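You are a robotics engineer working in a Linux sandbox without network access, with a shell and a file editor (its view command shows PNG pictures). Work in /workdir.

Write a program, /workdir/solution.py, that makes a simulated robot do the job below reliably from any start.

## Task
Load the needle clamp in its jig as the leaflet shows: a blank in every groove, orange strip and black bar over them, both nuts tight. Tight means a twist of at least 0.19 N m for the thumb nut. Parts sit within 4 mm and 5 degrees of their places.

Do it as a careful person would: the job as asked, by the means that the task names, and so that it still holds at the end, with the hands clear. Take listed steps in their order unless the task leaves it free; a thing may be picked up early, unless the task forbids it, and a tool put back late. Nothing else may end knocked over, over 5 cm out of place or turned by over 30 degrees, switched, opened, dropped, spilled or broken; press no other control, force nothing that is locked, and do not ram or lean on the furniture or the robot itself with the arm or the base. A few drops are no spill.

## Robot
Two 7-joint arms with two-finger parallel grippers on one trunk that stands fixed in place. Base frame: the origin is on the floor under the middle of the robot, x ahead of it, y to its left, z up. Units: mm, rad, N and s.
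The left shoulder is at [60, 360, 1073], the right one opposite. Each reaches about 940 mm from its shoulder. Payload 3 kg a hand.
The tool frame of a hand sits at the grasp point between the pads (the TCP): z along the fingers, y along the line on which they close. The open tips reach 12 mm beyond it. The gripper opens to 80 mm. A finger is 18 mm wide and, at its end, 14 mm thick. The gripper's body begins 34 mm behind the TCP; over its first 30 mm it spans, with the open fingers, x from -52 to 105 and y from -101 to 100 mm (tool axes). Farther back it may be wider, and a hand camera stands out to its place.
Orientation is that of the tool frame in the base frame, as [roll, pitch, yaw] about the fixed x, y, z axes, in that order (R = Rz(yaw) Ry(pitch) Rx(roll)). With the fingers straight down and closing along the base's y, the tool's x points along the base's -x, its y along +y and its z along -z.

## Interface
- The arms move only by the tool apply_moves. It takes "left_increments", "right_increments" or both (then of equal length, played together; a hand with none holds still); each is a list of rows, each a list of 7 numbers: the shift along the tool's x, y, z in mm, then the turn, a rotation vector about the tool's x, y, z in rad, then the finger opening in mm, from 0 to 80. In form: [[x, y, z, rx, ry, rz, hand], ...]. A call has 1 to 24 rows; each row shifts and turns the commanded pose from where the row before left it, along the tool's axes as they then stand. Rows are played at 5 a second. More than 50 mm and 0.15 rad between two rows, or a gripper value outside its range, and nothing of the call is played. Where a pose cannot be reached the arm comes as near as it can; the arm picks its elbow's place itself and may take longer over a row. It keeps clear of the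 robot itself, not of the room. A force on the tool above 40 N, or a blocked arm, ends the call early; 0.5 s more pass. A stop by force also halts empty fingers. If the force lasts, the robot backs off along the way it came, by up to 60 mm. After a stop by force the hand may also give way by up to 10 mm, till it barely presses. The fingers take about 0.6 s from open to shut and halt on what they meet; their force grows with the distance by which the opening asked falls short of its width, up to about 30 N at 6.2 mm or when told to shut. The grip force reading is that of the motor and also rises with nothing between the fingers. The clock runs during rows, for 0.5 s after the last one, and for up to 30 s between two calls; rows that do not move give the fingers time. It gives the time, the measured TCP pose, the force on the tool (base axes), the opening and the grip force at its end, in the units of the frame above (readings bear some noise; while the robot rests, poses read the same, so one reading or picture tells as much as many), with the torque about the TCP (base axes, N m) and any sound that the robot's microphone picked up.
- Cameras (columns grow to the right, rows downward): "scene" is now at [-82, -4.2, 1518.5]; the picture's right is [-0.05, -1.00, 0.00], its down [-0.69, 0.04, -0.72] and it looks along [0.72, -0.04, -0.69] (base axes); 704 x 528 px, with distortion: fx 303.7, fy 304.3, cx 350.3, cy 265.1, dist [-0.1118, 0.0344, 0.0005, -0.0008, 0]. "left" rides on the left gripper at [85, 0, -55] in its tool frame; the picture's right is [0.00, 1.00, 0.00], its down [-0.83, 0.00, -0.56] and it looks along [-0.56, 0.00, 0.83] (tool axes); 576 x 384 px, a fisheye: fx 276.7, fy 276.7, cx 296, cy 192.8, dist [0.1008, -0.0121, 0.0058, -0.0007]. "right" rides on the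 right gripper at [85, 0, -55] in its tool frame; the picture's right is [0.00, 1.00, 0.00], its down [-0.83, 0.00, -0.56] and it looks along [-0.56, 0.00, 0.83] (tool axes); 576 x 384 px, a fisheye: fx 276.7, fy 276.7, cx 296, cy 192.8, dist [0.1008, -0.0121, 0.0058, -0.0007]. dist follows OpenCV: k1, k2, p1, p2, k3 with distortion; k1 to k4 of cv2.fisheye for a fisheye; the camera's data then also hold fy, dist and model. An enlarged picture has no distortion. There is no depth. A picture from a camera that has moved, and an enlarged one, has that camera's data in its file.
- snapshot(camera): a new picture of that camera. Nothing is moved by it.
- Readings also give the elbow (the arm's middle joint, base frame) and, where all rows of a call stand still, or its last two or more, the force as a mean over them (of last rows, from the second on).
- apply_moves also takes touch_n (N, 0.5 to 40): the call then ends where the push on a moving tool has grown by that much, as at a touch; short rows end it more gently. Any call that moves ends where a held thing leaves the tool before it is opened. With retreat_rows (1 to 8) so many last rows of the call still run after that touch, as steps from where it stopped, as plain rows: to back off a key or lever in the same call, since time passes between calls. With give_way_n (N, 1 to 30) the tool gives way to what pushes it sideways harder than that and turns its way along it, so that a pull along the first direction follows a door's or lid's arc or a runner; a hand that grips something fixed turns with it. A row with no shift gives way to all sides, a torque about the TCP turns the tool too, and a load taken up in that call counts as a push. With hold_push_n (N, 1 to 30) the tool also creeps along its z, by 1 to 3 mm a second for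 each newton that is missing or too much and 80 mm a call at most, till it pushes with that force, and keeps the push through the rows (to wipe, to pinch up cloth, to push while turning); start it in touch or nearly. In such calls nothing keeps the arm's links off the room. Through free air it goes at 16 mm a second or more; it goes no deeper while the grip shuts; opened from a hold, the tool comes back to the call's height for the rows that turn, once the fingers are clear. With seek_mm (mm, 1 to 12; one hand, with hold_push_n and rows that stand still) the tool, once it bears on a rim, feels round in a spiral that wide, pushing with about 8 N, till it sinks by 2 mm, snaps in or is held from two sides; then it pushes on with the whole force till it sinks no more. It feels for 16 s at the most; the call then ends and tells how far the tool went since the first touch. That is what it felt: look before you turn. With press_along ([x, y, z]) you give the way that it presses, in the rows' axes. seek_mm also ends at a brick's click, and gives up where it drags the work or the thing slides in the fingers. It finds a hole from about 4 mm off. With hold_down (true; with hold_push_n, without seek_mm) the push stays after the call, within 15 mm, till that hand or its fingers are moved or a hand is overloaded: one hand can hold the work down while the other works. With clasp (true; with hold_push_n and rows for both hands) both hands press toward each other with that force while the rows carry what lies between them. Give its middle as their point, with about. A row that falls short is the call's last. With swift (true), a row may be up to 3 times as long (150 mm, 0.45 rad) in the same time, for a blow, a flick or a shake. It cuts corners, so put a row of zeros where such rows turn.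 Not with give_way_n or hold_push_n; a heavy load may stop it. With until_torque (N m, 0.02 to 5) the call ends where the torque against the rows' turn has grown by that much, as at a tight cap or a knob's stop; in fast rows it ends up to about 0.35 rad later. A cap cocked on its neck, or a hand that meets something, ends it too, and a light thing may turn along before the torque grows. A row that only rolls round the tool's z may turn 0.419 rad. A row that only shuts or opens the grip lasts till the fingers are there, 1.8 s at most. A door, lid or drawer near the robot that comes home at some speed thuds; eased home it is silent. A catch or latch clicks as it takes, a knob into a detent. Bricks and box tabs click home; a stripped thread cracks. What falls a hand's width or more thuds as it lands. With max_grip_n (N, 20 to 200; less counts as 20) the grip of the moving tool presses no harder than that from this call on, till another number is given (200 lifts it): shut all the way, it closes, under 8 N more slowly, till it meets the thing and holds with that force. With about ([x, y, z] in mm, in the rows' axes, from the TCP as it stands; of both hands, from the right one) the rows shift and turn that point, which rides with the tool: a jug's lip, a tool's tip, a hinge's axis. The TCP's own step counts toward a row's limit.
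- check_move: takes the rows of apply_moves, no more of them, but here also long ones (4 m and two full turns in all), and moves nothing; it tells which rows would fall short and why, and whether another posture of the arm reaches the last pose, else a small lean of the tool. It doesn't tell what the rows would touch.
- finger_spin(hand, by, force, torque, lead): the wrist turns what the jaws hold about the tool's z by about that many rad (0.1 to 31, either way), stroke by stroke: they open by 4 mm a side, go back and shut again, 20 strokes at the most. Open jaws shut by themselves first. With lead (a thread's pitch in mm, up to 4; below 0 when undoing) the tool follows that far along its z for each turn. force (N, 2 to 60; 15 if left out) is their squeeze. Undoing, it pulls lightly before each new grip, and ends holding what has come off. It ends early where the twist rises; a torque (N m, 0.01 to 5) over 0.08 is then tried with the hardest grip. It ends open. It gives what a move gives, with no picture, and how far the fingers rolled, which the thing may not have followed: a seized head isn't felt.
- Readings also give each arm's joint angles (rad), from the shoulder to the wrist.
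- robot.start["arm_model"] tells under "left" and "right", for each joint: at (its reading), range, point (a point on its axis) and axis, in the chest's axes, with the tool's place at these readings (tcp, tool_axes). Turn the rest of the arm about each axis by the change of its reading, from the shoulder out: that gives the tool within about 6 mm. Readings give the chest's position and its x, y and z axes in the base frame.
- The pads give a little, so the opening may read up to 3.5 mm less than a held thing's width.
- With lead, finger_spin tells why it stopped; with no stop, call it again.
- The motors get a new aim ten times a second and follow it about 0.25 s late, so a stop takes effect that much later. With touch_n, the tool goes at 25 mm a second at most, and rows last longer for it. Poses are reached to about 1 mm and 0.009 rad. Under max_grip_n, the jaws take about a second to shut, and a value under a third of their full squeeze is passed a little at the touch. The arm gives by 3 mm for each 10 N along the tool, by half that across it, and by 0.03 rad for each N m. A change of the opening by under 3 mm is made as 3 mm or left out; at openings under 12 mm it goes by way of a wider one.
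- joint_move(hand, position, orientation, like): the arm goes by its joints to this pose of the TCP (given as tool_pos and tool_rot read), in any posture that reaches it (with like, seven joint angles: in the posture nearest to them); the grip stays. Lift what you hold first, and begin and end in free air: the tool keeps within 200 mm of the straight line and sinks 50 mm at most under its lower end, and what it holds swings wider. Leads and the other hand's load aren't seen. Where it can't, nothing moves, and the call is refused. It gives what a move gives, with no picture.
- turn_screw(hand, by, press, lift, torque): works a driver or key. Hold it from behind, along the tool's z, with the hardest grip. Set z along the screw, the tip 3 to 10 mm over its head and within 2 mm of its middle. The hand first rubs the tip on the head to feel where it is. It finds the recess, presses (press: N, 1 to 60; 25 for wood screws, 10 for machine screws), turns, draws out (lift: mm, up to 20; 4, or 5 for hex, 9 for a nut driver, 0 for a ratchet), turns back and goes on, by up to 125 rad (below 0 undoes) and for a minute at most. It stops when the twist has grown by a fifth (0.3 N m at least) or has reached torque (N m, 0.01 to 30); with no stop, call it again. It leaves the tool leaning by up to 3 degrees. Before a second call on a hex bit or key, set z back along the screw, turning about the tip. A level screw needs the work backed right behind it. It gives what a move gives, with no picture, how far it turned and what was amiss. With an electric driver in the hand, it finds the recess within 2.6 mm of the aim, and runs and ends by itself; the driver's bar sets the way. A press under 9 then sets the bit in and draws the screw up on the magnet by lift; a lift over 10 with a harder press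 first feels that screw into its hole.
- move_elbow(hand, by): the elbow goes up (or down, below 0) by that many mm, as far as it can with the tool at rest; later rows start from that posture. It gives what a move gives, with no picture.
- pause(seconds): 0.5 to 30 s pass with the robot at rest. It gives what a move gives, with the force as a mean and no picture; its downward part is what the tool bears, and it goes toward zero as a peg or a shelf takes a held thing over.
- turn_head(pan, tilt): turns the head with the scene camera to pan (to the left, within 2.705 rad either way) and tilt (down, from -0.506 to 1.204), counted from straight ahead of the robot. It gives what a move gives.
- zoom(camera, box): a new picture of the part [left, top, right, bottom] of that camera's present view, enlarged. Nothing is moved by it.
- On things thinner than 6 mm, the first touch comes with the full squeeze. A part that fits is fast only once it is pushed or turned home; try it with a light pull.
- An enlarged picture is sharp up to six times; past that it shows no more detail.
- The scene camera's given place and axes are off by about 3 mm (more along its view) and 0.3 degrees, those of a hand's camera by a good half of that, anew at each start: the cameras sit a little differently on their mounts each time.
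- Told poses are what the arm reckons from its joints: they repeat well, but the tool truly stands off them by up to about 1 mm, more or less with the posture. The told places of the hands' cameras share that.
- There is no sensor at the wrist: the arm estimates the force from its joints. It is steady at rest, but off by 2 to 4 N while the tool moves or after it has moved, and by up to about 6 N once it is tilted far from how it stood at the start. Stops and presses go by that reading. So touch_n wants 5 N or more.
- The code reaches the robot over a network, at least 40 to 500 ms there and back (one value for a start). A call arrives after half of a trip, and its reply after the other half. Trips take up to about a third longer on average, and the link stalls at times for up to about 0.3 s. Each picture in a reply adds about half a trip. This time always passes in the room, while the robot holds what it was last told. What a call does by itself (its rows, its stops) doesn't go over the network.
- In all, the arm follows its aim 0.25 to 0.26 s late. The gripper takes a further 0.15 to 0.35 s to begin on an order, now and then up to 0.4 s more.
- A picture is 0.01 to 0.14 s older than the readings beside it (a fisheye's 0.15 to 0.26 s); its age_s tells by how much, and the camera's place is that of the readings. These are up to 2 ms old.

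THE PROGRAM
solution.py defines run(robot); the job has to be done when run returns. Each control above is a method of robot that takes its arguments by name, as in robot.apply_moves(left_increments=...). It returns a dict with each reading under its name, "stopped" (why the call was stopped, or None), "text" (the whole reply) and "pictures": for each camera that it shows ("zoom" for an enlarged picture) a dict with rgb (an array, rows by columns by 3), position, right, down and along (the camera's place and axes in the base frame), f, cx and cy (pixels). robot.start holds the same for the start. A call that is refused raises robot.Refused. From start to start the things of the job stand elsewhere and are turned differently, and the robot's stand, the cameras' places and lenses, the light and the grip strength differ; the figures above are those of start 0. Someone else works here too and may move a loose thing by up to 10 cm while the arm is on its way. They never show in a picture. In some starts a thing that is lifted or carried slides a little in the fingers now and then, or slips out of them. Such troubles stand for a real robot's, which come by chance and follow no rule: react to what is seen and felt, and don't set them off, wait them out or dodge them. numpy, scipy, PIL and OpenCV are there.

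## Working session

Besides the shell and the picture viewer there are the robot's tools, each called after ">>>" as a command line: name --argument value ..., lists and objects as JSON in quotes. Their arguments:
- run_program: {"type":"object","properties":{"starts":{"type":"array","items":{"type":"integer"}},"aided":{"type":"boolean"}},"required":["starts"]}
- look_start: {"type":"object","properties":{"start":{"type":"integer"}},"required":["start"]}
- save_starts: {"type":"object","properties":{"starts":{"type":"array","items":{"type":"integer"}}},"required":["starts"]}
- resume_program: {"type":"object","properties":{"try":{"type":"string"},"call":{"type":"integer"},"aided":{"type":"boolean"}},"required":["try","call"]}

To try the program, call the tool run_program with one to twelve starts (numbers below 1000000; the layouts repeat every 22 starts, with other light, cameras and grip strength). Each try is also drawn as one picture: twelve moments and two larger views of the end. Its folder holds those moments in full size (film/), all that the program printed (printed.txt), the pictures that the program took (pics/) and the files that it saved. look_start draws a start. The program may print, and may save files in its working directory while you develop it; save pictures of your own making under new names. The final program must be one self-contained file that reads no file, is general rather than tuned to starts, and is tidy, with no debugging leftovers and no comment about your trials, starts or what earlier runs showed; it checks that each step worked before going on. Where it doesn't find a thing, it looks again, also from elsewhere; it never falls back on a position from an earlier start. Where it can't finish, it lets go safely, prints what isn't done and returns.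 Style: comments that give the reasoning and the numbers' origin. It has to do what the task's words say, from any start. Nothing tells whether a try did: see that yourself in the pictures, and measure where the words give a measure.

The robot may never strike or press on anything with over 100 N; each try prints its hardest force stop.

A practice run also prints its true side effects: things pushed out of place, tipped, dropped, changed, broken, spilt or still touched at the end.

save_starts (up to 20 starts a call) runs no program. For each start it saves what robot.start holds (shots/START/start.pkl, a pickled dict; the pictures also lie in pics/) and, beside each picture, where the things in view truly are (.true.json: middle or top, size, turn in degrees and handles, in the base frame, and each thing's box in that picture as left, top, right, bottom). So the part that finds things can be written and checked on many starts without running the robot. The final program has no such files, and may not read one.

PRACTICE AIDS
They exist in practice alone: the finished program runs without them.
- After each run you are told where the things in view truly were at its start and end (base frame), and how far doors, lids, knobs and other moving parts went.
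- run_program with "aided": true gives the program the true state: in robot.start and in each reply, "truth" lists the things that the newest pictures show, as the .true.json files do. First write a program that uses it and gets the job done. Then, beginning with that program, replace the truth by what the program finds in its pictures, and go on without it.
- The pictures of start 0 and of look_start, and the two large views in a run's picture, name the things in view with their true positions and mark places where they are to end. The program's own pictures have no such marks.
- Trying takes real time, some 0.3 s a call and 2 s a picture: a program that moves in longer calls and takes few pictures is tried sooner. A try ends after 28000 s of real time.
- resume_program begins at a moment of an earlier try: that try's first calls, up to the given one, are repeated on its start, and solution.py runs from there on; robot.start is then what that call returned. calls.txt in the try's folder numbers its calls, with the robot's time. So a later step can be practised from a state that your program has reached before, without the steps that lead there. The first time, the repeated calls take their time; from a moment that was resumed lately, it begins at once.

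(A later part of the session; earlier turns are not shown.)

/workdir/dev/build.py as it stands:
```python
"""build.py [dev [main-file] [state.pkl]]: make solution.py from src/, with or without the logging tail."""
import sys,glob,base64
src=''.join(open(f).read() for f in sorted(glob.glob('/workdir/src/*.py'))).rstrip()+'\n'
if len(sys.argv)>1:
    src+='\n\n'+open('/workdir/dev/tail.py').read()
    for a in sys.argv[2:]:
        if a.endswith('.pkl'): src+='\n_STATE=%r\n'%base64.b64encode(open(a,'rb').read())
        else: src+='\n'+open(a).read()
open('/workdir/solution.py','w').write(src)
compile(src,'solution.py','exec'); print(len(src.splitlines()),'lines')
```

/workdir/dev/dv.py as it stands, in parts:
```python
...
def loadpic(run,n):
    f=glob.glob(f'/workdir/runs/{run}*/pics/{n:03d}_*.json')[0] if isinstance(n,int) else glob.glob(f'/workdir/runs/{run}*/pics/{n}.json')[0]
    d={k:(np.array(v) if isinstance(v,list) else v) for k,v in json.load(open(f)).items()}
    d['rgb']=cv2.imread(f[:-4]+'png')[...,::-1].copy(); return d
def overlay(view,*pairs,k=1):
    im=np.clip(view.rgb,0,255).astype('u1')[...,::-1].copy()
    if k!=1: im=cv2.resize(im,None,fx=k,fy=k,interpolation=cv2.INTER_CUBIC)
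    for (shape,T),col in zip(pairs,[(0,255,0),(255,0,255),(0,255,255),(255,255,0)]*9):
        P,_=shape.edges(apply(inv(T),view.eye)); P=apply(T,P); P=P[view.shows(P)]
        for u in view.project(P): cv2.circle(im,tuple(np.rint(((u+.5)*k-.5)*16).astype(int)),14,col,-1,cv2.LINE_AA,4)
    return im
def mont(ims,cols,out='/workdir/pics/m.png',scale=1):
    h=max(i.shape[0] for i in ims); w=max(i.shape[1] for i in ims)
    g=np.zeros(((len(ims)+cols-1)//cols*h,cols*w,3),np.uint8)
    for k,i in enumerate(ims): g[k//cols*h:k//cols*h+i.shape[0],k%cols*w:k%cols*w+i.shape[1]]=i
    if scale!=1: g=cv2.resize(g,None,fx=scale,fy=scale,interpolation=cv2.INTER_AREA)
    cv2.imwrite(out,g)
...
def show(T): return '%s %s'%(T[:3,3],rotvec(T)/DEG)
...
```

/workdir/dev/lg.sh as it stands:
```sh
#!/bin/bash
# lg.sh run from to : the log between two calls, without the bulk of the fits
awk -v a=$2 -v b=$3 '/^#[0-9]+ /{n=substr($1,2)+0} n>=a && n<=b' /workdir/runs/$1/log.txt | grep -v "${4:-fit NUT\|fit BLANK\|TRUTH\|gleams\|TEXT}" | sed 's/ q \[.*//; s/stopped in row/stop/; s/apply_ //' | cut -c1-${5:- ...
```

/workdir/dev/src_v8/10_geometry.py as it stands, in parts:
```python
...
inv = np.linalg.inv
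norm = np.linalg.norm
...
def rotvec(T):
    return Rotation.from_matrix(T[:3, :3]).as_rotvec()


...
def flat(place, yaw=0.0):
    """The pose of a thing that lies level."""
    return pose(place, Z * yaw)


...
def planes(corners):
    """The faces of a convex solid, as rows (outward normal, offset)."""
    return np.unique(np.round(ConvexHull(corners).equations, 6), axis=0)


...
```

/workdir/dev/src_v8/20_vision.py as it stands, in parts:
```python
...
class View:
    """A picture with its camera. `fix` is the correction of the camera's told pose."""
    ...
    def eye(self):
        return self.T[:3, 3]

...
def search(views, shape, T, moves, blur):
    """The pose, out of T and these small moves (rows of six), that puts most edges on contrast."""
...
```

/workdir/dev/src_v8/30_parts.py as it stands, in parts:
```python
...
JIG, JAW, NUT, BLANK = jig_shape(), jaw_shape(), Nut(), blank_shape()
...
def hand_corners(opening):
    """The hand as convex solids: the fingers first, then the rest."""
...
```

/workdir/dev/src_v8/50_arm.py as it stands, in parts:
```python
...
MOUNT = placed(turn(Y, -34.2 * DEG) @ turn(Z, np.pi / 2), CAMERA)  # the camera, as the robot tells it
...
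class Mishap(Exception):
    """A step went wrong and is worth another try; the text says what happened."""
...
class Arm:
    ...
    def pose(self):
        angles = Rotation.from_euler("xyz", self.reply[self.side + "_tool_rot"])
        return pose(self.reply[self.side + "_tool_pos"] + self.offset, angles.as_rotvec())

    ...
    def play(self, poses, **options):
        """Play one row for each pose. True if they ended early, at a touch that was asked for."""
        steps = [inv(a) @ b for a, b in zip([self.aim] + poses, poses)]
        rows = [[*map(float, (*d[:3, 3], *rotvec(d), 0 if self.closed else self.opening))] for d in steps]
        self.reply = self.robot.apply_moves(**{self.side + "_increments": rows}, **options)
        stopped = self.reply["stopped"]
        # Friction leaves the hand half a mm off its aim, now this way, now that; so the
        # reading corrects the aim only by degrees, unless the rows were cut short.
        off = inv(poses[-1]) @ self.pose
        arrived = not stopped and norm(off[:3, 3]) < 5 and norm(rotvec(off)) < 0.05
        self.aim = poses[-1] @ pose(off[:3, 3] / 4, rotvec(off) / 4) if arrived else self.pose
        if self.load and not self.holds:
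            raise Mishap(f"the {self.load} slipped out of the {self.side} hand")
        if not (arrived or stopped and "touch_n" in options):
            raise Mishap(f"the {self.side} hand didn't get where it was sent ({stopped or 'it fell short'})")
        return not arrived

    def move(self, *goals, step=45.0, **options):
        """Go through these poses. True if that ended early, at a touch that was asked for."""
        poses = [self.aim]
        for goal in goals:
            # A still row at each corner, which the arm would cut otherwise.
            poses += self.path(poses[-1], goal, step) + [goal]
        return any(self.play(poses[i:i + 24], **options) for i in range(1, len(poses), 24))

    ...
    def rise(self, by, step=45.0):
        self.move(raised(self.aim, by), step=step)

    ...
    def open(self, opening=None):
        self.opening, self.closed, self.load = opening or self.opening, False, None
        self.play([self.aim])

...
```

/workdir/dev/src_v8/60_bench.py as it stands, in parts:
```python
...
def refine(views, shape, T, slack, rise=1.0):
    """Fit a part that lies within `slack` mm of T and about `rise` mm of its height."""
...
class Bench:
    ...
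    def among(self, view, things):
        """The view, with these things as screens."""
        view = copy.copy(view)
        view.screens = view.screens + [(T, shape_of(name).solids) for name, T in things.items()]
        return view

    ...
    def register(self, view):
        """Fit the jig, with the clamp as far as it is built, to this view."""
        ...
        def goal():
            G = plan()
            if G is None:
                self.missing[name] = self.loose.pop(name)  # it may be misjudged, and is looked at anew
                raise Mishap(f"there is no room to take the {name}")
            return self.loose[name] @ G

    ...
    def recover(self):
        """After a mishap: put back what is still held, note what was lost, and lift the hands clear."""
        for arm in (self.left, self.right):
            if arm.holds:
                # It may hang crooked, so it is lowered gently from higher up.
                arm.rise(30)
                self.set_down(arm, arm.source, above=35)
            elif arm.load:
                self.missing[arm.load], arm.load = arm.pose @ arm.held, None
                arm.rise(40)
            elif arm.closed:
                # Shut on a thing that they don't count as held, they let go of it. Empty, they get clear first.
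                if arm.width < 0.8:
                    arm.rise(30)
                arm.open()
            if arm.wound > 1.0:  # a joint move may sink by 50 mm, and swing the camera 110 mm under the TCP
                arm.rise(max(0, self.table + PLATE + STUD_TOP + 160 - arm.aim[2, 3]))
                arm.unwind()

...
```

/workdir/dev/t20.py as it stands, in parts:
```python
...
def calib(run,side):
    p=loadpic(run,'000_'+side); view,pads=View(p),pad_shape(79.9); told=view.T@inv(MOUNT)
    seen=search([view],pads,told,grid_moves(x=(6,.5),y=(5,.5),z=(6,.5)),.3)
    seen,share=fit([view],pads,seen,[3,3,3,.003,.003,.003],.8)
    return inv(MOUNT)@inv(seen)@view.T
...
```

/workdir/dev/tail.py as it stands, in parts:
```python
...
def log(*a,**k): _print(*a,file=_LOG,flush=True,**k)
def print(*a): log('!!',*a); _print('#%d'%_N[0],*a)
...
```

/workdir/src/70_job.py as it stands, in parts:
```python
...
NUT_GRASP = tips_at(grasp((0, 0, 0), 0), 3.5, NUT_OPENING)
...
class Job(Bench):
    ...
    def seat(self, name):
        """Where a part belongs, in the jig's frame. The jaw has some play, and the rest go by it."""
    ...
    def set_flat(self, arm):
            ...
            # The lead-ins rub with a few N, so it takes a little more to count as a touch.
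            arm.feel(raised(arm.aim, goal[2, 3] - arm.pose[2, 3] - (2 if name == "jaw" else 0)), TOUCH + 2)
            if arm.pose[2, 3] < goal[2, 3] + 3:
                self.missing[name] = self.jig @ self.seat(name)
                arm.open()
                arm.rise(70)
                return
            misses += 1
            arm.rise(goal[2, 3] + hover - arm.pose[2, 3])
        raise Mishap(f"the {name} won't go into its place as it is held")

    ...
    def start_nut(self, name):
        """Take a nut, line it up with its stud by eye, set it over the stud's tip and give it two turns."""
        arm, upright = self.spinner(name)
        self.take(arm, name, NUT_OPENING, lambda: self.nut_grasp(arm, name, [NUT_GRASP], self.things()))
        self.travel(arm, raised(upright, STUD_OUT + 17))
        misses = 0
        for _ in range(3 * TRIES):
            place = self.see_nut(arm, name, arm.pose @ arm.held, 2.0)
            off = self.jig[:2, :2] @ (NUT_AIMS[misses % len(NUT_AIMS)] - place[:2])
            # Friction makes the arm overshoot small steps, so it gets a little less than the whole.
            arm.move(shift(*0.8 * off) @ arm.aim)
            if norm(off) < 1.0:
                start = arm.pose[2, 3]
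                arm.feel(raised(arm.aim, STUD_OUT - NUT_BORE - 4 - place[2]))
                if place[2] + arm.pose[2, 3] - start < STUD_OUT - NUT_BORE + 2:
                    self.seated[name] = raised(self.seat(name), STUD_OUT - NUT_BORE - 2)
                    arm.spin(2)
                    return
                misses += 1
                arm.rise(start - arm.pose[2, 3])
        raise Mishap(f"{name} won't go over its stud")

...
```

```bash
cd /workdir && cat > dev/t22.py <<'E'
exec(open('/workdir/dev/t20.py').read().split("run='044")[0])
run='047_start305'; fix=calib(run,'left')
def mk(n,w=25):
    v=View(loadpic(run,n),fix); v.hand=v.T@inv(MOUNT@fix); v.screens.append((v.hand,[planes(c) for c in hand_corners(w)[:8]])); return v
job=Job.__new__(Job); job.table=740; job.jig=flat((816,-50,750)); job.loose={}; job.missing={}
job.seated={'jaw':np.eye(4)}
for n in('strip','bar'): job.seated[n]=job.seat(n)
ims=[]
for n in ('341_left','343_left','345_left'):
    v=mk(n); near=v.hand@inv(NUT_GRASP)
    T,s=refine([v],NUT,near,3,2.0); job.register(job.among(v,{'nut':T}))
    print(n,'hand',show(v.hand),'nut-vs-grasp',(T-near)[:3,3],'%.2f'%s,'jig',show(job.jig),'place',(inv(job.jig@job.seat('nut 1'))@T)[:3,3])
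    ims.append(overlay(v,(NUT,T),k=2)[150:700,300:900])
mont(ims,3)
E
python dev/t22.py
cat > dev/m_peek.py <<'E'
def _main(robot):
    _print(robot.start['stopped'])
    def rep(tag,r,y=True):
        s=''
        if y:
            t=robot.snapshot(camera='left')['truth']; t=t['things'] if isinstance(t,dict) else t
            s=[(x['name'][-3:],x['centre'],x['tilt']) for x in t if 'nut' in x['name'] and x['centre'][1]>0 or 'jaw' in x['name']]
        _print(tag,r['left_tool_pos'],r['left_contact_force'],r['left_grip_width'],(r['stopped'] or '')[:60],s)
    rep('rest',robot.pause(seconds=0.5))
    for i in range(8):
        rep('up',robot.apply_moves(left_increments=[[0,0,-1,0,0,0,0]]*2),i%2==1)
E
python dev/build.py dev dev/m_peek.py
```

```text
341_left hand [809.54  58.13 823.94] [  0.22 177.58  -1.26] nut-vs-grasp [ 1.64  0.   -0.03] 0.88 jig [817.43 -52.35 748.97] [-0.16  0.5  -0.02] place [ 2.84  0.09 28.51]
343_left hand [806.44  58.64 823.64] [  0.22 177.58  -1.25] nut-vs-grasp [ 1.67  0.   -0.04] 0.89 jig [817.42 -50.98 749.14] [-0.18  0.37  0.01] place [-0.01 -0.77 28.05]
345_left hand [806.95  59.25 824.35] [  0.22 177.57  -1.23] nut-vs-grasp [ 1.73  0.   -0.07] 0.89 jig [817.87 -51.37 749.  ] [-0.17  0.4   0.  ] place [ 0.05  0.23 28.86]
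2125 lines
```

>>> resume_program --try "047_start305" --call 301 --aided true

```text
start 305: the program ran to its end; ended at 781 s after 14 calls; force stops 0; side effects: nc nut is still touched; picture: runs/049_start305/film.png
truly, at the start (base frame, mm): grooved clamp jaw middle [649.0, -310.0, 761.0], turned -82.0 degrees; needle blank middle [695.0, 321.0, 762.0], turned -65.0 degrees; needle blank middle [704.0, 305.0, 762.0], turned -65.0 degrees; needle blank middle [712.0, 289.0, 762.0], turned -65.0 degrees; needle blank middle [718.0, 272.0, 762.0], turned -65.0 degrees; needle blank middle [727.0, 256.0, 762.0], turned -65.0 degrees; needle blank middle [735.0, 240.0, 762.0], turned -65.0 degrees; needle blank middle [741.0, 223.0, 762.0], turned -65.0 degrees; needle blank middle [750.0, 207.0, 762.0], turned -65.0 degrees; needle blank middle [758.0, 192.0, 762.0], turned -65.0 degrees; needle blank middle [764.0, 174.0, 762.0], turned -65.0 degrees; pressure strip middle [745.0, -317.0, 763.0], turned -90.0 degrees; clamp bar middle [805.0, -317.0, 765.0], turned -90.0 degrees; thumb nut middle [869.0, -248.0, 746.0], turned -126.0 degrees; thumb nut middle [909.0, -371.0, 746.0], turned -66.0 degrees; strip rest middle [775.0, -317.0, 750.0], turned -90.0 degrees
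truly, at the end (base frame, mm): grooved clamp jaw middle [816.0, -50.0, 771.0], turned -90.0 degrees; needle blank middle [776.0, -131.0, 764.0], turned -90.0 degrees; needle blank middle [776.0, -113.0, 764.0], turned -90.0 degrees; needle blank middle [776.0, -95.0, 764.0], turned -90.0 degrees; needle blank middle [775.0, -77.0, 764.0], turned -90.0 degrees; needle blank middle [775.0, -59.0, 764.0], turned -90.0 degrees; needle blank middle [776.0, -41.0, 764.0], turned -90.0 degrees; needle blank middle [776.0, -23.0, 764.0], turned 90.0 degrees; needle blank middle [775.0, -5.0, 764.0], turned -90.0 degrees; needle blank middle [776.0, 13.0, 764.0], turned 90.0 degrees; needle blank middle [775.0, 31.0, 764.0], turned -90.0 degrees; pressure strip middle [807.0, -51.0, 768.0], turned -90.0 degrees; clamp bar middle [807.0, -50.0, 776.0], turned -90.0 degrees; thumb nut middle [807.0, -160.0, 787.0], turned -147.0 degrees; thumb nut middle [805.0, 61.0, 805.0], turned -69.0 degrees; blank pallet middle [731.0, 248.0, 752.0], turned -65.0 degrees
None
rest [804.7, 60.0, 802.2] [0.2, 1.4, 5.5] 25.0  [('jaw', [816.0, -50.0, 771.0], 0), ('nut', [807.0, 60.0, 793.0], 0)]
up [804.7, 60.0, 802.3] [1.0, 1.1, 4.0] 25.0  
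up [804.7, 60.0, 802.3] [3.3, 0.4, 1.0] 25.0  [('jaw', [816.0, -50.0, 771.0], 0), ('nut', [807.0, 60.0, 794.0], 0)]
up [804.7, 60.0, 802.3] [5.5, -0.7, -2.2] 25.0  
up [804.2, 59.7, 804.6] [2.6, -1.0, -1.2] 25.0  [('jaw', [816.0, -50.0, 771.0], 0), ('nut', [806.0, 60.0, 796.0], 0)]
up [804.0, 60.9, 807.5] [-0.3, 0.7, -0.4] 25.0  
up [803.9, 60.9, 810.1] [0.5, -0.5, -0.5] 25.0  [('jaw', [816.0, -50.0, 771.0], 0), ('nut', [806.0, 61.0, 801.0], 0)]
up [803.8, 61.0, 812.0] [1.3, -0.3, -0.5] 25.0  
up [803.6, 60.8, 813.7] [0.6, -0.4, -0.8] 25.0  [('jaw', [816.0, -50.0, 771.0], 0), ('nut', [805.0, 61.0, 805.0], 0)]
```

```bash
cd /workdir && cat > dev/t23.py <<'E'
import glob,re,numpy as np
rows=[]
num=lambda s:[float(x) for x in s.split()]
for f in sorted(glob.glob('runs/03[4-9]_*/log.txt')+glob.glob('runs/045_*/log.txt')):
    L=open(f).read().split('\n'); place=None; last=None
    for i,l in enumerate(L):
        if l.startswith('   see_nut'): place=num(re.search(r'\[(.*?)\]',l).group(1))
        m=re.match(r'#(\d+) t\d+ (\w+) (\w) rows(\d+) (.*?) -> \[(.*?)\] w([\d.]+) g\d+ F\[(.*?)\] (.*)',l)
        if not m: continue
        p=num(m.group(6))
        if 'touch_n' in m.group(5) and place and place[2]>18 and 23<float(m.group(7))<28:
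            nxt=next((x for x in L[i+1:] if re.match(r'#\d+ t',x)),'')
            rows.append((f[5:-8],m.group(3),place[2]+p[2]-last[2],num(m.group(8))[2],'stopped' in m.group(9),'finger' in nxt)); place=None
        last=p
for h in 'lr':
    a=np.array([r[2] for r in rows if r[1]==h and r[5]]); s=[r[4] for r in rows if r[1]==h and r[5]]
    print(h,len(a),'on: pct',np.percentile(a,[0,5,50,95,100]).round(1),'touch fired',np.mean(s).round(2))
print('not spun',[(r[0],r[1],round(r[2],1),r[3],r[4]) for r in rows if not r[5]])
print('no touch',[(r[1],round(r[2],1),r[3]) for r in rows if not r[4]])
E
python dev/t23.py; grep -n "\.feel(\|touch_n" src/*.py
```

```text
l 42 on: pct [4.4 5.5 6.1 7.  7.4] touch fired 0.9
r 42 on: pct [4.5 5.5 6.1 6.6 7. ] touch fired 0.93
not spun [('034_start110', 'l', 10.6, 1.6, True), ('034_start110', 'l', 9.3, 1.8, True), ('034_start110', 'l', 11.2, 0.8, True), ('034_start142', 'l', 9.7, -0.3, True), ('035_start161', 'l', 8.8, -1.0, True), ('035_start161', 'l', 9.1, -1.0, True), ('035_start164', 'l', 10.3, -2.4, True), ('035_start165', 'l', 10.3, 0.1, True), ('039_start200', 'l', 10.2, 0.0, True), ('039_start200', 'l', 10.6, 1.3, True), ('039_start208', 'r', 9.4, 0.4, True), ('045_start42', 'l', 9.9, 1.3, True), ('045_start43', 'l', 11.0, 2.4, True)]
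no touch [('l', 5.8, 5.0), ('r', 6.1, 7.2), ('l', 4.4, 2.2), ('l', 5.5, 3.2), ('r', 6.2, 4.9), ('l', 5.5, 2.5), ('r', 4.5, 5.1)]
src/50_arm.py:103:        if not (arrived or stopped and "touch_n" in options):
src/50_arm.py:118:        return self.move(goal, step=1.5, touch_n=force)
src/60_bench.py:477:        if arm.feel(goal):
src/60_bench.py:515:        arm.feel(raised(goal, -2))
src/70_job.py:213:            arm.feel(raised(arm.aim, goal[2, 3] - arm.pose[2, 3] - (2 if name == "jaw" else 0)), TOUCH + 2)
src/70_job.py:320:        if arm.feel(goal @ inv(arm.pose) @ arm.aim) and arm.pose[2, 3] > goal[2, 3] + 4:
src/70_job.py:450:            arm.move(start, end, raised(end, 15), step=4, touch_n=TOUCH)
src/70_job.py:507:                arm.feel(raised(arm.aim, STUD_OUT - NUT_BORE - 4 - place[2]))
src/70_job.py:531:        if arm.feel(goal) and arm.pose[2, 3] > goal[2, 3] + 3:
```

```bash
cd /workdir && grep -h "TEXT" runs/046_start19/log.txt | grep -i reach | cut -c1-420 | head -3; dev/lg.sh 046_start19 488 494 'fit\|TRUTH\|TEXT' 130; grep -h "stopped in row" runs/045_start3[45]/log.txt | grep touch_n | sed 's/.*stopped in/stopped in/; s/ q \[.*//' | head -1
```

```text
    TEXT left hand out of reach, approached as far as the arm can: row 11 (row 11: the arm is stretched; short by 2.0 mm and 0.105 rad) | left joints allow a turn about the tool's z of: [3.665, -2.094] torque [0.12, -0.23, 0.16]
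    TEXT left hand out of reach, approached as far as the arm can: row 7 (row 7: the arm is stretched; short by 2.0 mm and 0.105 rad) | left joints allow a turn about the tool's z of: [4.014, -1.745] torque [-0.04, -0.3, 0.12]
#488 t1279 l rows1  -> [817.7  61.2 802.6] w38.0 g0 F[0.4 0.3 0.1] 
!! dx-7 !the left hand didn't get where it was sent (it fell short) [-153.0]
#490 t1281 l rows4  -> [804.   59.8 815.2] w38.0 g0 F[0.2 0.5 1.5] 
!! dy1.5 !the left hand didn't get where it was sent (it fell short) [-153.0]
#492 t1282 l rows4  -> [808.3  60.2 820.7] w38.0 g0 F[ 0.4  0.3 -0.1] 
   see_nut [-1.04 -0.31  0.68]
#494 t1288 l rows18 {'touch_n': 7.0} -> [807.3  60.1 796.5] w38.0 g0 F[0.1 0.  0.5] 
stopped in row 10 (right hand): the force on the tool changed by as much as was asked; the commanded pose now lies on the row's line, as far along as the tool got
```

```bash
cd /workdir && python - <<'E'
def sub(p,old,new):
    s=open(p).read(); assert s.count(old)==1,(p,old); open(p,'w').write(s.replace(old,new))
A,B,J='src/50_arm.py','src/60_bench.py','src/70_job.py'
s=open(A).read()
old=s[s.index('        stopped = self.reply["stopped"]\n'):s.index('    def move(self, *goals')]
new='''        stopped, feeling = self.reply["stopped"], "touch_n" in options
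        off = inv(poses[-1]) @ self.pose
        # Stretched out, the arm gives by about a mm for each N, so a touch may show only in its falling short.
        arrived = not stopped and norm(off[:3, 3]) < 5 and norm(rotvec(off)) < 0.05
        # Friction leaves the hand half a mm off its aim, now this way, now that; so the
        # reading corrects the aim only by degrees, unless the rows were stopped or went astray.
        kept = arrived or feeling and not stopped
        self.aim = poses[-1] @ pose(off[:3, 3] / 4, rotvec(off) / 4) if kept else self.pose
        if self.load and not self.holds:
            raise Mishap(f"the {self.load} slipped out of the {self.side} hand")
        if not (arrived or feeling):
            raise Mishap(f"the {self.side} hand didn't get where it was sent ({stopped or 'it fell short'})")
        return not arrived

'''
sub(A,old,new)
sub(B,'''                # It may hang crooked, so it is lowered gently from higher up.
                arm.rise(30)
''','''                # It may sit on a stud, where a quick pull would jam it, or hang crooked and need more room.
                arm.rise(30, step=2)
''')
sub(J,'''                arm.rise(start - arm.pose[2, 3])
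''','''                arm.rise(start - arm.pose[2, 3], step=2)  # slowly: if it has caught after all, it mustn't jam
''')
sub(J,'''            arm.rise(goal[2, 3] + hover - arm.pose[2, 3])
''','''            arm.rise(goal[2, 3] + hover - arm.pose[2, 3], step=2)
''')
E
awk 'length>120' src/*.py; sed -n 84,122p src/50_arm.py
cat > dev/m_peek.py <<'E'
def _main(robot):
    # the state of 047_start305 after call 301: the nut is on its stud, the aim 5 mm deeper; does the spin catch the thread?
    def rep(tag,r):
        t=robot.snapshot(camera='left')['truth']; t=t['things'] if isinstance(t,dict) else t
        _print(tag,r['left_tool_pos'],r['left_contact_force'],(r['stopped'] or '')[:60],[(x['name'][-3:],x['centre'],x['tilt']) for x in t if 'nut' in x['name'] and x['centre'][1]>0 or 'jaw' in x['name']])
    rep('spin',robot.finger_spin(hand='left',by=12.566,lead=1.0,force=15.0,torque=0.3))
E
python dev/build.py dev dev/m_peek.py
```

```text
        (yaw0, lean0, _), (yaw1, lean1, _) = self.posture(start), self.posture(goal)
        way = goal[:3, 3] - start[:3, 3]
        n = int(max(norm(way) / step, (abs(yaw1 - yaw0) + norm(lean1 - lean0)) / 0.14)) + 1
        return [pointing(start[:3, 3] + t * way, yaw0 + t * (yaw1 - yaw0), lean0 + t * (lean1 - lean0))
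                for t in np.arange(1, n + 1) / n]

    def play(self, poses, **options):
        """Play one row for each pose. True if they ended early, at a touch that was asked for."""
        steps = [inv(a) @ b for a, b in zip([self.aim] + poses, poses)]
        rows = [[*map(float, (*d[:3, 3], *rotvec(d), 0 if self.closed else self.opening))] for d in steps]
        self.reply = self.robot.apply_moves(**{self.side + "_increments": rows}, **options)
        stopped, feeling = self.reply["stopped"], "touch_n" in options
        off = inv(poses[-1]) @ self.pose
        # Stretched out, the arm gives by about a mm for each N, so a touch may show only in its falling short.
        arrived = not stopped and norm(off[:3, 3]) < 5 and norm(rotvec(off)) < 0.05
        # Friction leaves the hand half a mm off its aim, now this way, now that; so the
        # reading corrects the aim only by degrees, unless the rows were stopped or went astray.
        kept = arrived or feeling and not stopped
        self.aim = poses[-1] @ pose(off[:3, 3] / 4, rotvec(off) / 4) if kept else self.pose
        if self.load and not self.holds:
            raise Mishap(f"the {self.load} slipped out of the {self.side} hand")
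        if not (arrived or feeling):
            raise Mishap(f"the {self.side} hand didn't get where it was sent ({stopped or 'it fell short'})")
        return not arrived

    def move(self, *goals, step=45.0, **options):
        """Go through these poses. True if that ended early, at a touch that was asked for."""
        poses = [self.aim]
        for goal in goals:
            # A still row at each corner, which the arm would cut otherwise.
            poses += self.path(poses[-1], goal, step) + [goal]
        return any(self.play(poses[i:i + 24], **options) for i in range(1, len(poses), 24))

    def feel(self, goal, force=TOUCH):
        """Go there slowly, and stop at a touch. True if there was one."""
        # At 7.5 mm a second the arm's lag takes it 2 mm further, which adds some 13 N at the worst.
        return self.move(goal, step=1.5, touch_n=force)

    def rise(self, by, step=45.0):
2122 lines
```

>>> resume_program --try "047_start305" --call 301 --aided true

```text
start 305: the program ran to its end; ended at 814 s after 2 calls; force stops 0; side effects: none; picture: runs/050_start305/film.png
truly, at the start (base frame, mm): grooved clamp jaw middle [649.0, -310.0, 761.0], turned -82.0 degrees; needle blank middle [695.0, 321.0, 762.0], turned -65.0 degrees; needle blank middle [704.0, 305.0, 762.0], turned -65.0 degrees; needle blank middle [712.0, 289.0, 762.0], turned -65.0 degrees; needle blank middle [718.0, 272.0, 762.0], turned -65.0 degrees; needle blank middle [727.0, 256.0, 762.0], turned -65.0 degrees; needle blank middle [735.0, 240.0, 762.0], turned -65.0 degrees; needle blank middle [741.0, 223.0, 762.0], turned -65.0 degrees; needle blank middle [750.0, 207.0, 762.0], turned -65.0 degrees; needle blank middle [758.0, 192.0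, 762.0], turned -65.0 degrees; needle blank middle [764.0, 174.0, 762.0], turned -65.0 degrees; pressure strip middle [745.0, -317.0, 763.0], turned -90.0 degrees; clamp bar middle [805.0, -317.0, 765.0], turned -90.0 degrees; thumb nut middle [869.0, -248.0, 746.0], turned -126.0 degrees; thumb nut middle [909.0, -371.0, 746.0], turned -66.0 degrees; strip rest middle [775.0, -317.0, 750.0], turned -90.0 degrees
truly, at the end (base frame, mm): grooved clamp jaw middle [816.0, -50.0, 771.0], turned -90.0 degrees; needle blank middle [775.0, -131.0, 764.0], turned -90.0 degrees; needle blank middle [776.0, -113.0, 764.0], turned -90.0 degrees; needle blank middle [776.0, -95.0, 764.0], turned -90.0 degrees; needle blank middle [775.0, -77.0, 764.0], turned -90.0 degrees; needle blank middle [775.0, -59.0, 764.0], turned -90.0 degrees; needle blank middle [776.0, -41.0, 764.0], turned -90.0 degrees; needle blank middle [776.0, -23.0, 764.0], turned 90.0 degrees; needle blank middle [775.0, -5.0, 764.0], turned -90.0 degrees; needle blank middle [776.0, 13.0, 764.0], turned 90.0 degrees; needle blank middle [775.0, 31.0, 764.0], turned -90.0 degrees; pressure strip middle [807.0, -51.0, 768.0], turned -90.0 degrees; clamp bar middle [807.0, -49.0, 776.0], turned -90.0 degrees; thumb nut middle [807.0, -160.0, 787.0], turned -147.0 degrees; thumb nut middle [807.0, 60.0, 791.0], turned -75.0 degrees; blank pallet middle [731.0, 248.0, 752.0], turned -65.0 degrees
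spin [806.8, 60.0, 799.9] [-0.5, 0.0, 0.1]  [('jaw', [816.0, -50.0, 771.0], 0), ('nut', [807.0, 60.0, 791.0], 0)]
```

```bash
cd /workdir && python dev/build.py && awk 'length>120' src/*.py | head && wc -l solution.py && python -c "import ast;ast.parse(open('solution.py').read());print('ok')" && grep -n "open(\|log.txt\|pickle\|truth" solution.py | head
```

```text
2024 lines
2024 solution.py
ok
788:    def open(self, opening=None):
847:            self.open(opening)
1369:        arm.open()
1394:                arm.open()
1626:                arm.open()
1733:        arm.open(BLANK_RELEASE)
1972:        arm.open()
```

```bash
cd /workdir && cat src/50_arm.py
```

```text
# ---------------------------------------------------------------------------
# The arms.
# ---------------------------------------------------------------------------

DOWN = turn(Y, np.pi)
MOUNT = placed(turn(Y, -34.2 * DEG) @ turn(Z, np.pi / 2), CAMERA)  # the camera, as the robot tells it
TOUCH = 7.0  # N: clear of the 2 to 4 N by which the force reading drifts


class Mishap(Exception):
    """A step went wrong and is worth another try; the text says what happened."""


class Stuck(Exception):
    """The job can't go on; the text says why."""


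def pointing(place, yaw, lean=(0.0, 0.0)):
    """A hand's pose: fingers down, turned by yaw, the tips then leaning toward `lean` by its length.

    At yaw 0 the camera is on the robot's side and the fingers close along y.
    """
    return pose(place, (lean[1], -lean[0], 0)) @ turn(Z, yaw) @ DOWN


class Arm:
    def __init__(self, robot, side):
        self.robot, self.side, self.reply = robot, side, robot.start
        self.sign = 1 if side == "left" else -1
        self.shoulder = np.add(robot.start["chest position"], robot.start["arm_model"][side]["point"][0])
        self.opening, self.closed = 80.0, False  # how wide the fingers stand unless they are shut
        self.load = None  # the name of what they hold
        self.held = self.source = None  # its pose in the tool's frame, and the pose it was taken from
        self.lens = robot.start["pictures"][side]
        # Readings and pictures disagree on the hand's place by a steady mm or so; the pictures count.
        self.offset = (View(self.lens).T @ inv(MOUNT))[:3, 3] - self.reply[side + "_tool_pos"]
        self.aim = self.pose  # the commanded pose, as far as it is known
        self.fix = np.eye(4)

    @property
    def pose(self):
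        angles = Rotation.from_euler("xyz", self.reply[self.side + "_tool_rot"])
        return pose(self.reply[self.side + "_tool_pos"] + self.offset, angles.as_rotvec())

    @property
    def width(self):
        return self.reply[self.side + "_grip_width"]

    @property
    def wound(self):
        """How far the upper arm is rolled, or the forearm beyond the 1 rad that work takes.

        Trips close by the shoulder, or through a straight wrist, wind them up toward their stops.
        """
        angles = np.abs(self.reply[self.side + "_joint angles"])
        return max(angles[2], angles[4] - 1)

    @property
    def holds(self):
        """Whether the load is still there: without it the fingers shut. The thinnest, a blank, reads 1.7 mm."""
        return self.load is not None and self.width > width_of(self.load) / 4

    def posture(self, T):
        """The pose's yaw, as the last joint has to get there, its lean, and how far it is within reach (mm).

        From the arm's model: the wrist lies 207 mm behind the TCP and 88 mm aside, toward the
        shoulder, and can be 719 mm from that. The last joint goes 164 degrees either way from
        a middle that lies 45 degrees off the arm's plane.
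        """
        lean = unit(T[:2, 2]) * np.arccos(np.clip(-T[2, 2], -1, 1))
        upright = inv(pose(turn=(lean[1], -lean[0], 0)))
        x, y, z = apply(upright, T[:3, 3] - 207 * T[:3, 2] - self.shoulder)
        middle = np.arctan2(y, x) - self.sign * 45 * DEG
        roll = wrap(heading(upright @ T @ DOWN) - middle)
        spare = min(719 - np.hypot(np.hypot(x, y) - 88, z), 50 * (160 * DEG - abs(roll)))
        return middle + roll, lean, spare

    def reaches(self, T, spare=4.0):
        # Some mm are kept in hand for the corrections made by eye. A hand that leans further lies on the table.
        return T[2, 2] < -np.cos(55 * DEG) and self.posture(T)[2] > spare

    def path(self, start, goal, step):
        """Poses a row apart; the hand turns the way round that its last joint allows."""
        (yaw0, lean0, _), (yaw1, lean1, _) = self.posture(start), self.posture(goal)
        way = goal[:3, 3] - start[:3, 3]
        n = int(max(norm(way) / step, (abs(yaw1 - yaw0) + norm(lean1 - lean0)) / 0.14)) + 1
        return [pointing(start[:3, 3] + t * way, yaw0 + t * (yaw1 - yaw0), lean0 + t * (lean1 - lean0))
                for t in np.arange(1, n + 1) / n]

    def play(self, poses, **options):
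        """Play one row for each pose. True if they ended early, at a touch that was asked for."""
        steps = [inv(a) @ b for a, b in zip([self.aim] + poses, poses)]
        rows = [[*map(float, (*d[:3, 3], *rotvec(d), 0 if self.closed else self.opening))] for d in steps]
        self.reply = self.robot.apply_moves(**{self.side + "_increments": rows}, **options)
        stopped, feeling = self.reply["stopped"], "touch_n" in options
        off = inv(poses[-1]) @ self.pose
        # Stretched out, the arm gives by about a mm for each N, so a touch may show only in its falling short.
        arrived = not stopped and norm(off[:3, 3]) < 5 and norm(rotvec(off)) < 0.05
        # Friction leaves the hand half a mm off its aim, now this way, now that; so the
        # reading corrects the aim only by degrees, unless the rows were stopped or went astray.
        kept = arrived or feeling and not stopped
        self.aim = poses[-1] @ pose(off[:3, 3] / 4, rotvec(off) / 4) if kept else self.pose
        if self.load and not self.holds:
            raise Mishap(f"the {self.load} slipped out of the {self.side} hand")
        if not (arrived or feeling):
            raise Mishap(f"the {self.side} hand didn't get where it was sent ({stopped or 'it fell short'})")
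        return not arrived

    def move(self, *goals, step=45.0, **options):
        """Go through these poses. True if that ended early, at a touch that was asked for."""
        poses = [self.aim]
        for goal in goals:
            # A still row at each corner, which the arm would cut otherwise.
            poses += self.path(poses[-1], goal, step) + [goal]
        return any(self.play(poses[i:i + 24], **options) for i in range(1, len(poses), 24))

    def feel(self, goal, force=TOUCH):
        """Go there slowly, and stop at a touch. True if there was one."""
        # At 7.5 mm a second the arm's lag takes it 2 mm further, which adds some 13 N at the worst.
        return self.move(goal, step=1.5, touch_n=force)

    def rise(self, by, step=45.0):
        self.move(raised(self.aim, by), step=step)

    def correct(self, goal):
        """Shift the aim by what the hand is off this pose."""
        self.move(goal @ inv(self.pose) @ self.aim)

    def shut(self):
        self.closed = True
        self.play([self.aim])

    def open(self, opening=None):
        self.opening, self.closed, self.load = opening or self.opening, False, None
        self.play([self.aim])

    def spin(self, turns, force=15.0):
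        """Turn the nut between the fingers, stroke by stroke, with this squeeze. True if it turned hard."""
        # The thread is M6, of 1 mm pitch. Short of 0.3 N m, the twist is lost in the reading's scatter.
        self.load = None
        self.reply = self.robot.finger_spin(hand=self.side, by=float(2 * np.pi * turns), lead=float(np.sign(turns)),
                                            force=force, torque=0.3)
        self.aim, self.closed = self.pose, False
        return bool(self.reply["stopped"])

    def twists(self, steps):
        """Roll the hand clockwise, 2 degrees at a time. Gives the torque against it after each step."""
        torques = []
        for _ in range(steps):
            self.play([self.aim @ turn(Z, 2 * DEG)])
            torques.append(self.reply[self.side + "_ft_torque"][2])
        return np.array(torques)

    def unwind(self):
        """Set the arm's rolls back, with the hand where it is. It needs free air all round."""
        like = [0.0 if i % 2 == 0 else angle for i, angle in enumerate(self.reply[self.side + "_joint angles"])]
        self.reply = self.robot.joint_move(hand=self.side, position=self.reply[self.side + "_tool_pos"],
                                           orientation=self.reply[self.side + "_tool_rot"], like=like)
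        self.aim = self.pose

    def view(self, picture):
        view = View(picture, self.fix)
        view.hand = view.T @ inv(MOUNT @ self.fix)
        view.screens.append((view.hand, [planes(c) for c in hand_corners(self.width)[:8]]))
        return view

    def look(self, points=None):
        """A picture from the hand's camera, enlarged around the points if some are given."""
        if points is not None:
            whole = View(self.lens)
            whole.T = self.pose @ MOUNT @ self.fix
            pixels = whole.project(np.reshape(points, (-1, 3)))
            # Enlarging shows more up to six times, which is a box of 96 px.
            half = np.clip(np.ptp(pixels, axis=0).max() / 2 + 8, 48, whole.size.min() / 2)
            middle = np.clip((pixels.min(0) + pixels.max(0)) / 2, half, whole.size - half)
            if half < 150:
                corners = [int(c) for c in (*(middle - half), *(middle + half))]
                return self.view(self.robot.zoom(camera=self.side, box=corners)["pictures"]["zoom"])
        return self.view(self.robot.snapshot(camera=self.side)["pictures"][self.side])

    def calibrate(self):
        """Find how the camera really sits on the hand, from where the pads show in its picture."""
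        picture = self.lens
        for opening in (60, 40, 80):
            view, pads = View(picture), pad_shape(self.width)
            told = view.T @ inv(MOUNT)
            seen = search([view], pads, told, grid_moves(x=(6, 0.5), y=(5, 0.5), z=(6, 0.5)), 0.3)
            seen, share = fit([view], pads, seen, [3, 3, 3, 0.003, 0.003, 0.003], 0.8)
            if share > 0.8:
                self.fix = inv(MOUNT) @ inv(seen) @ view.T
                return
            self.open(opening)
            picture = self.robot.snapshot(camera=self.side)["pictures"][self.side]
        raise Stuck(f"the {self.side} camera doesn't show the fingers")
```

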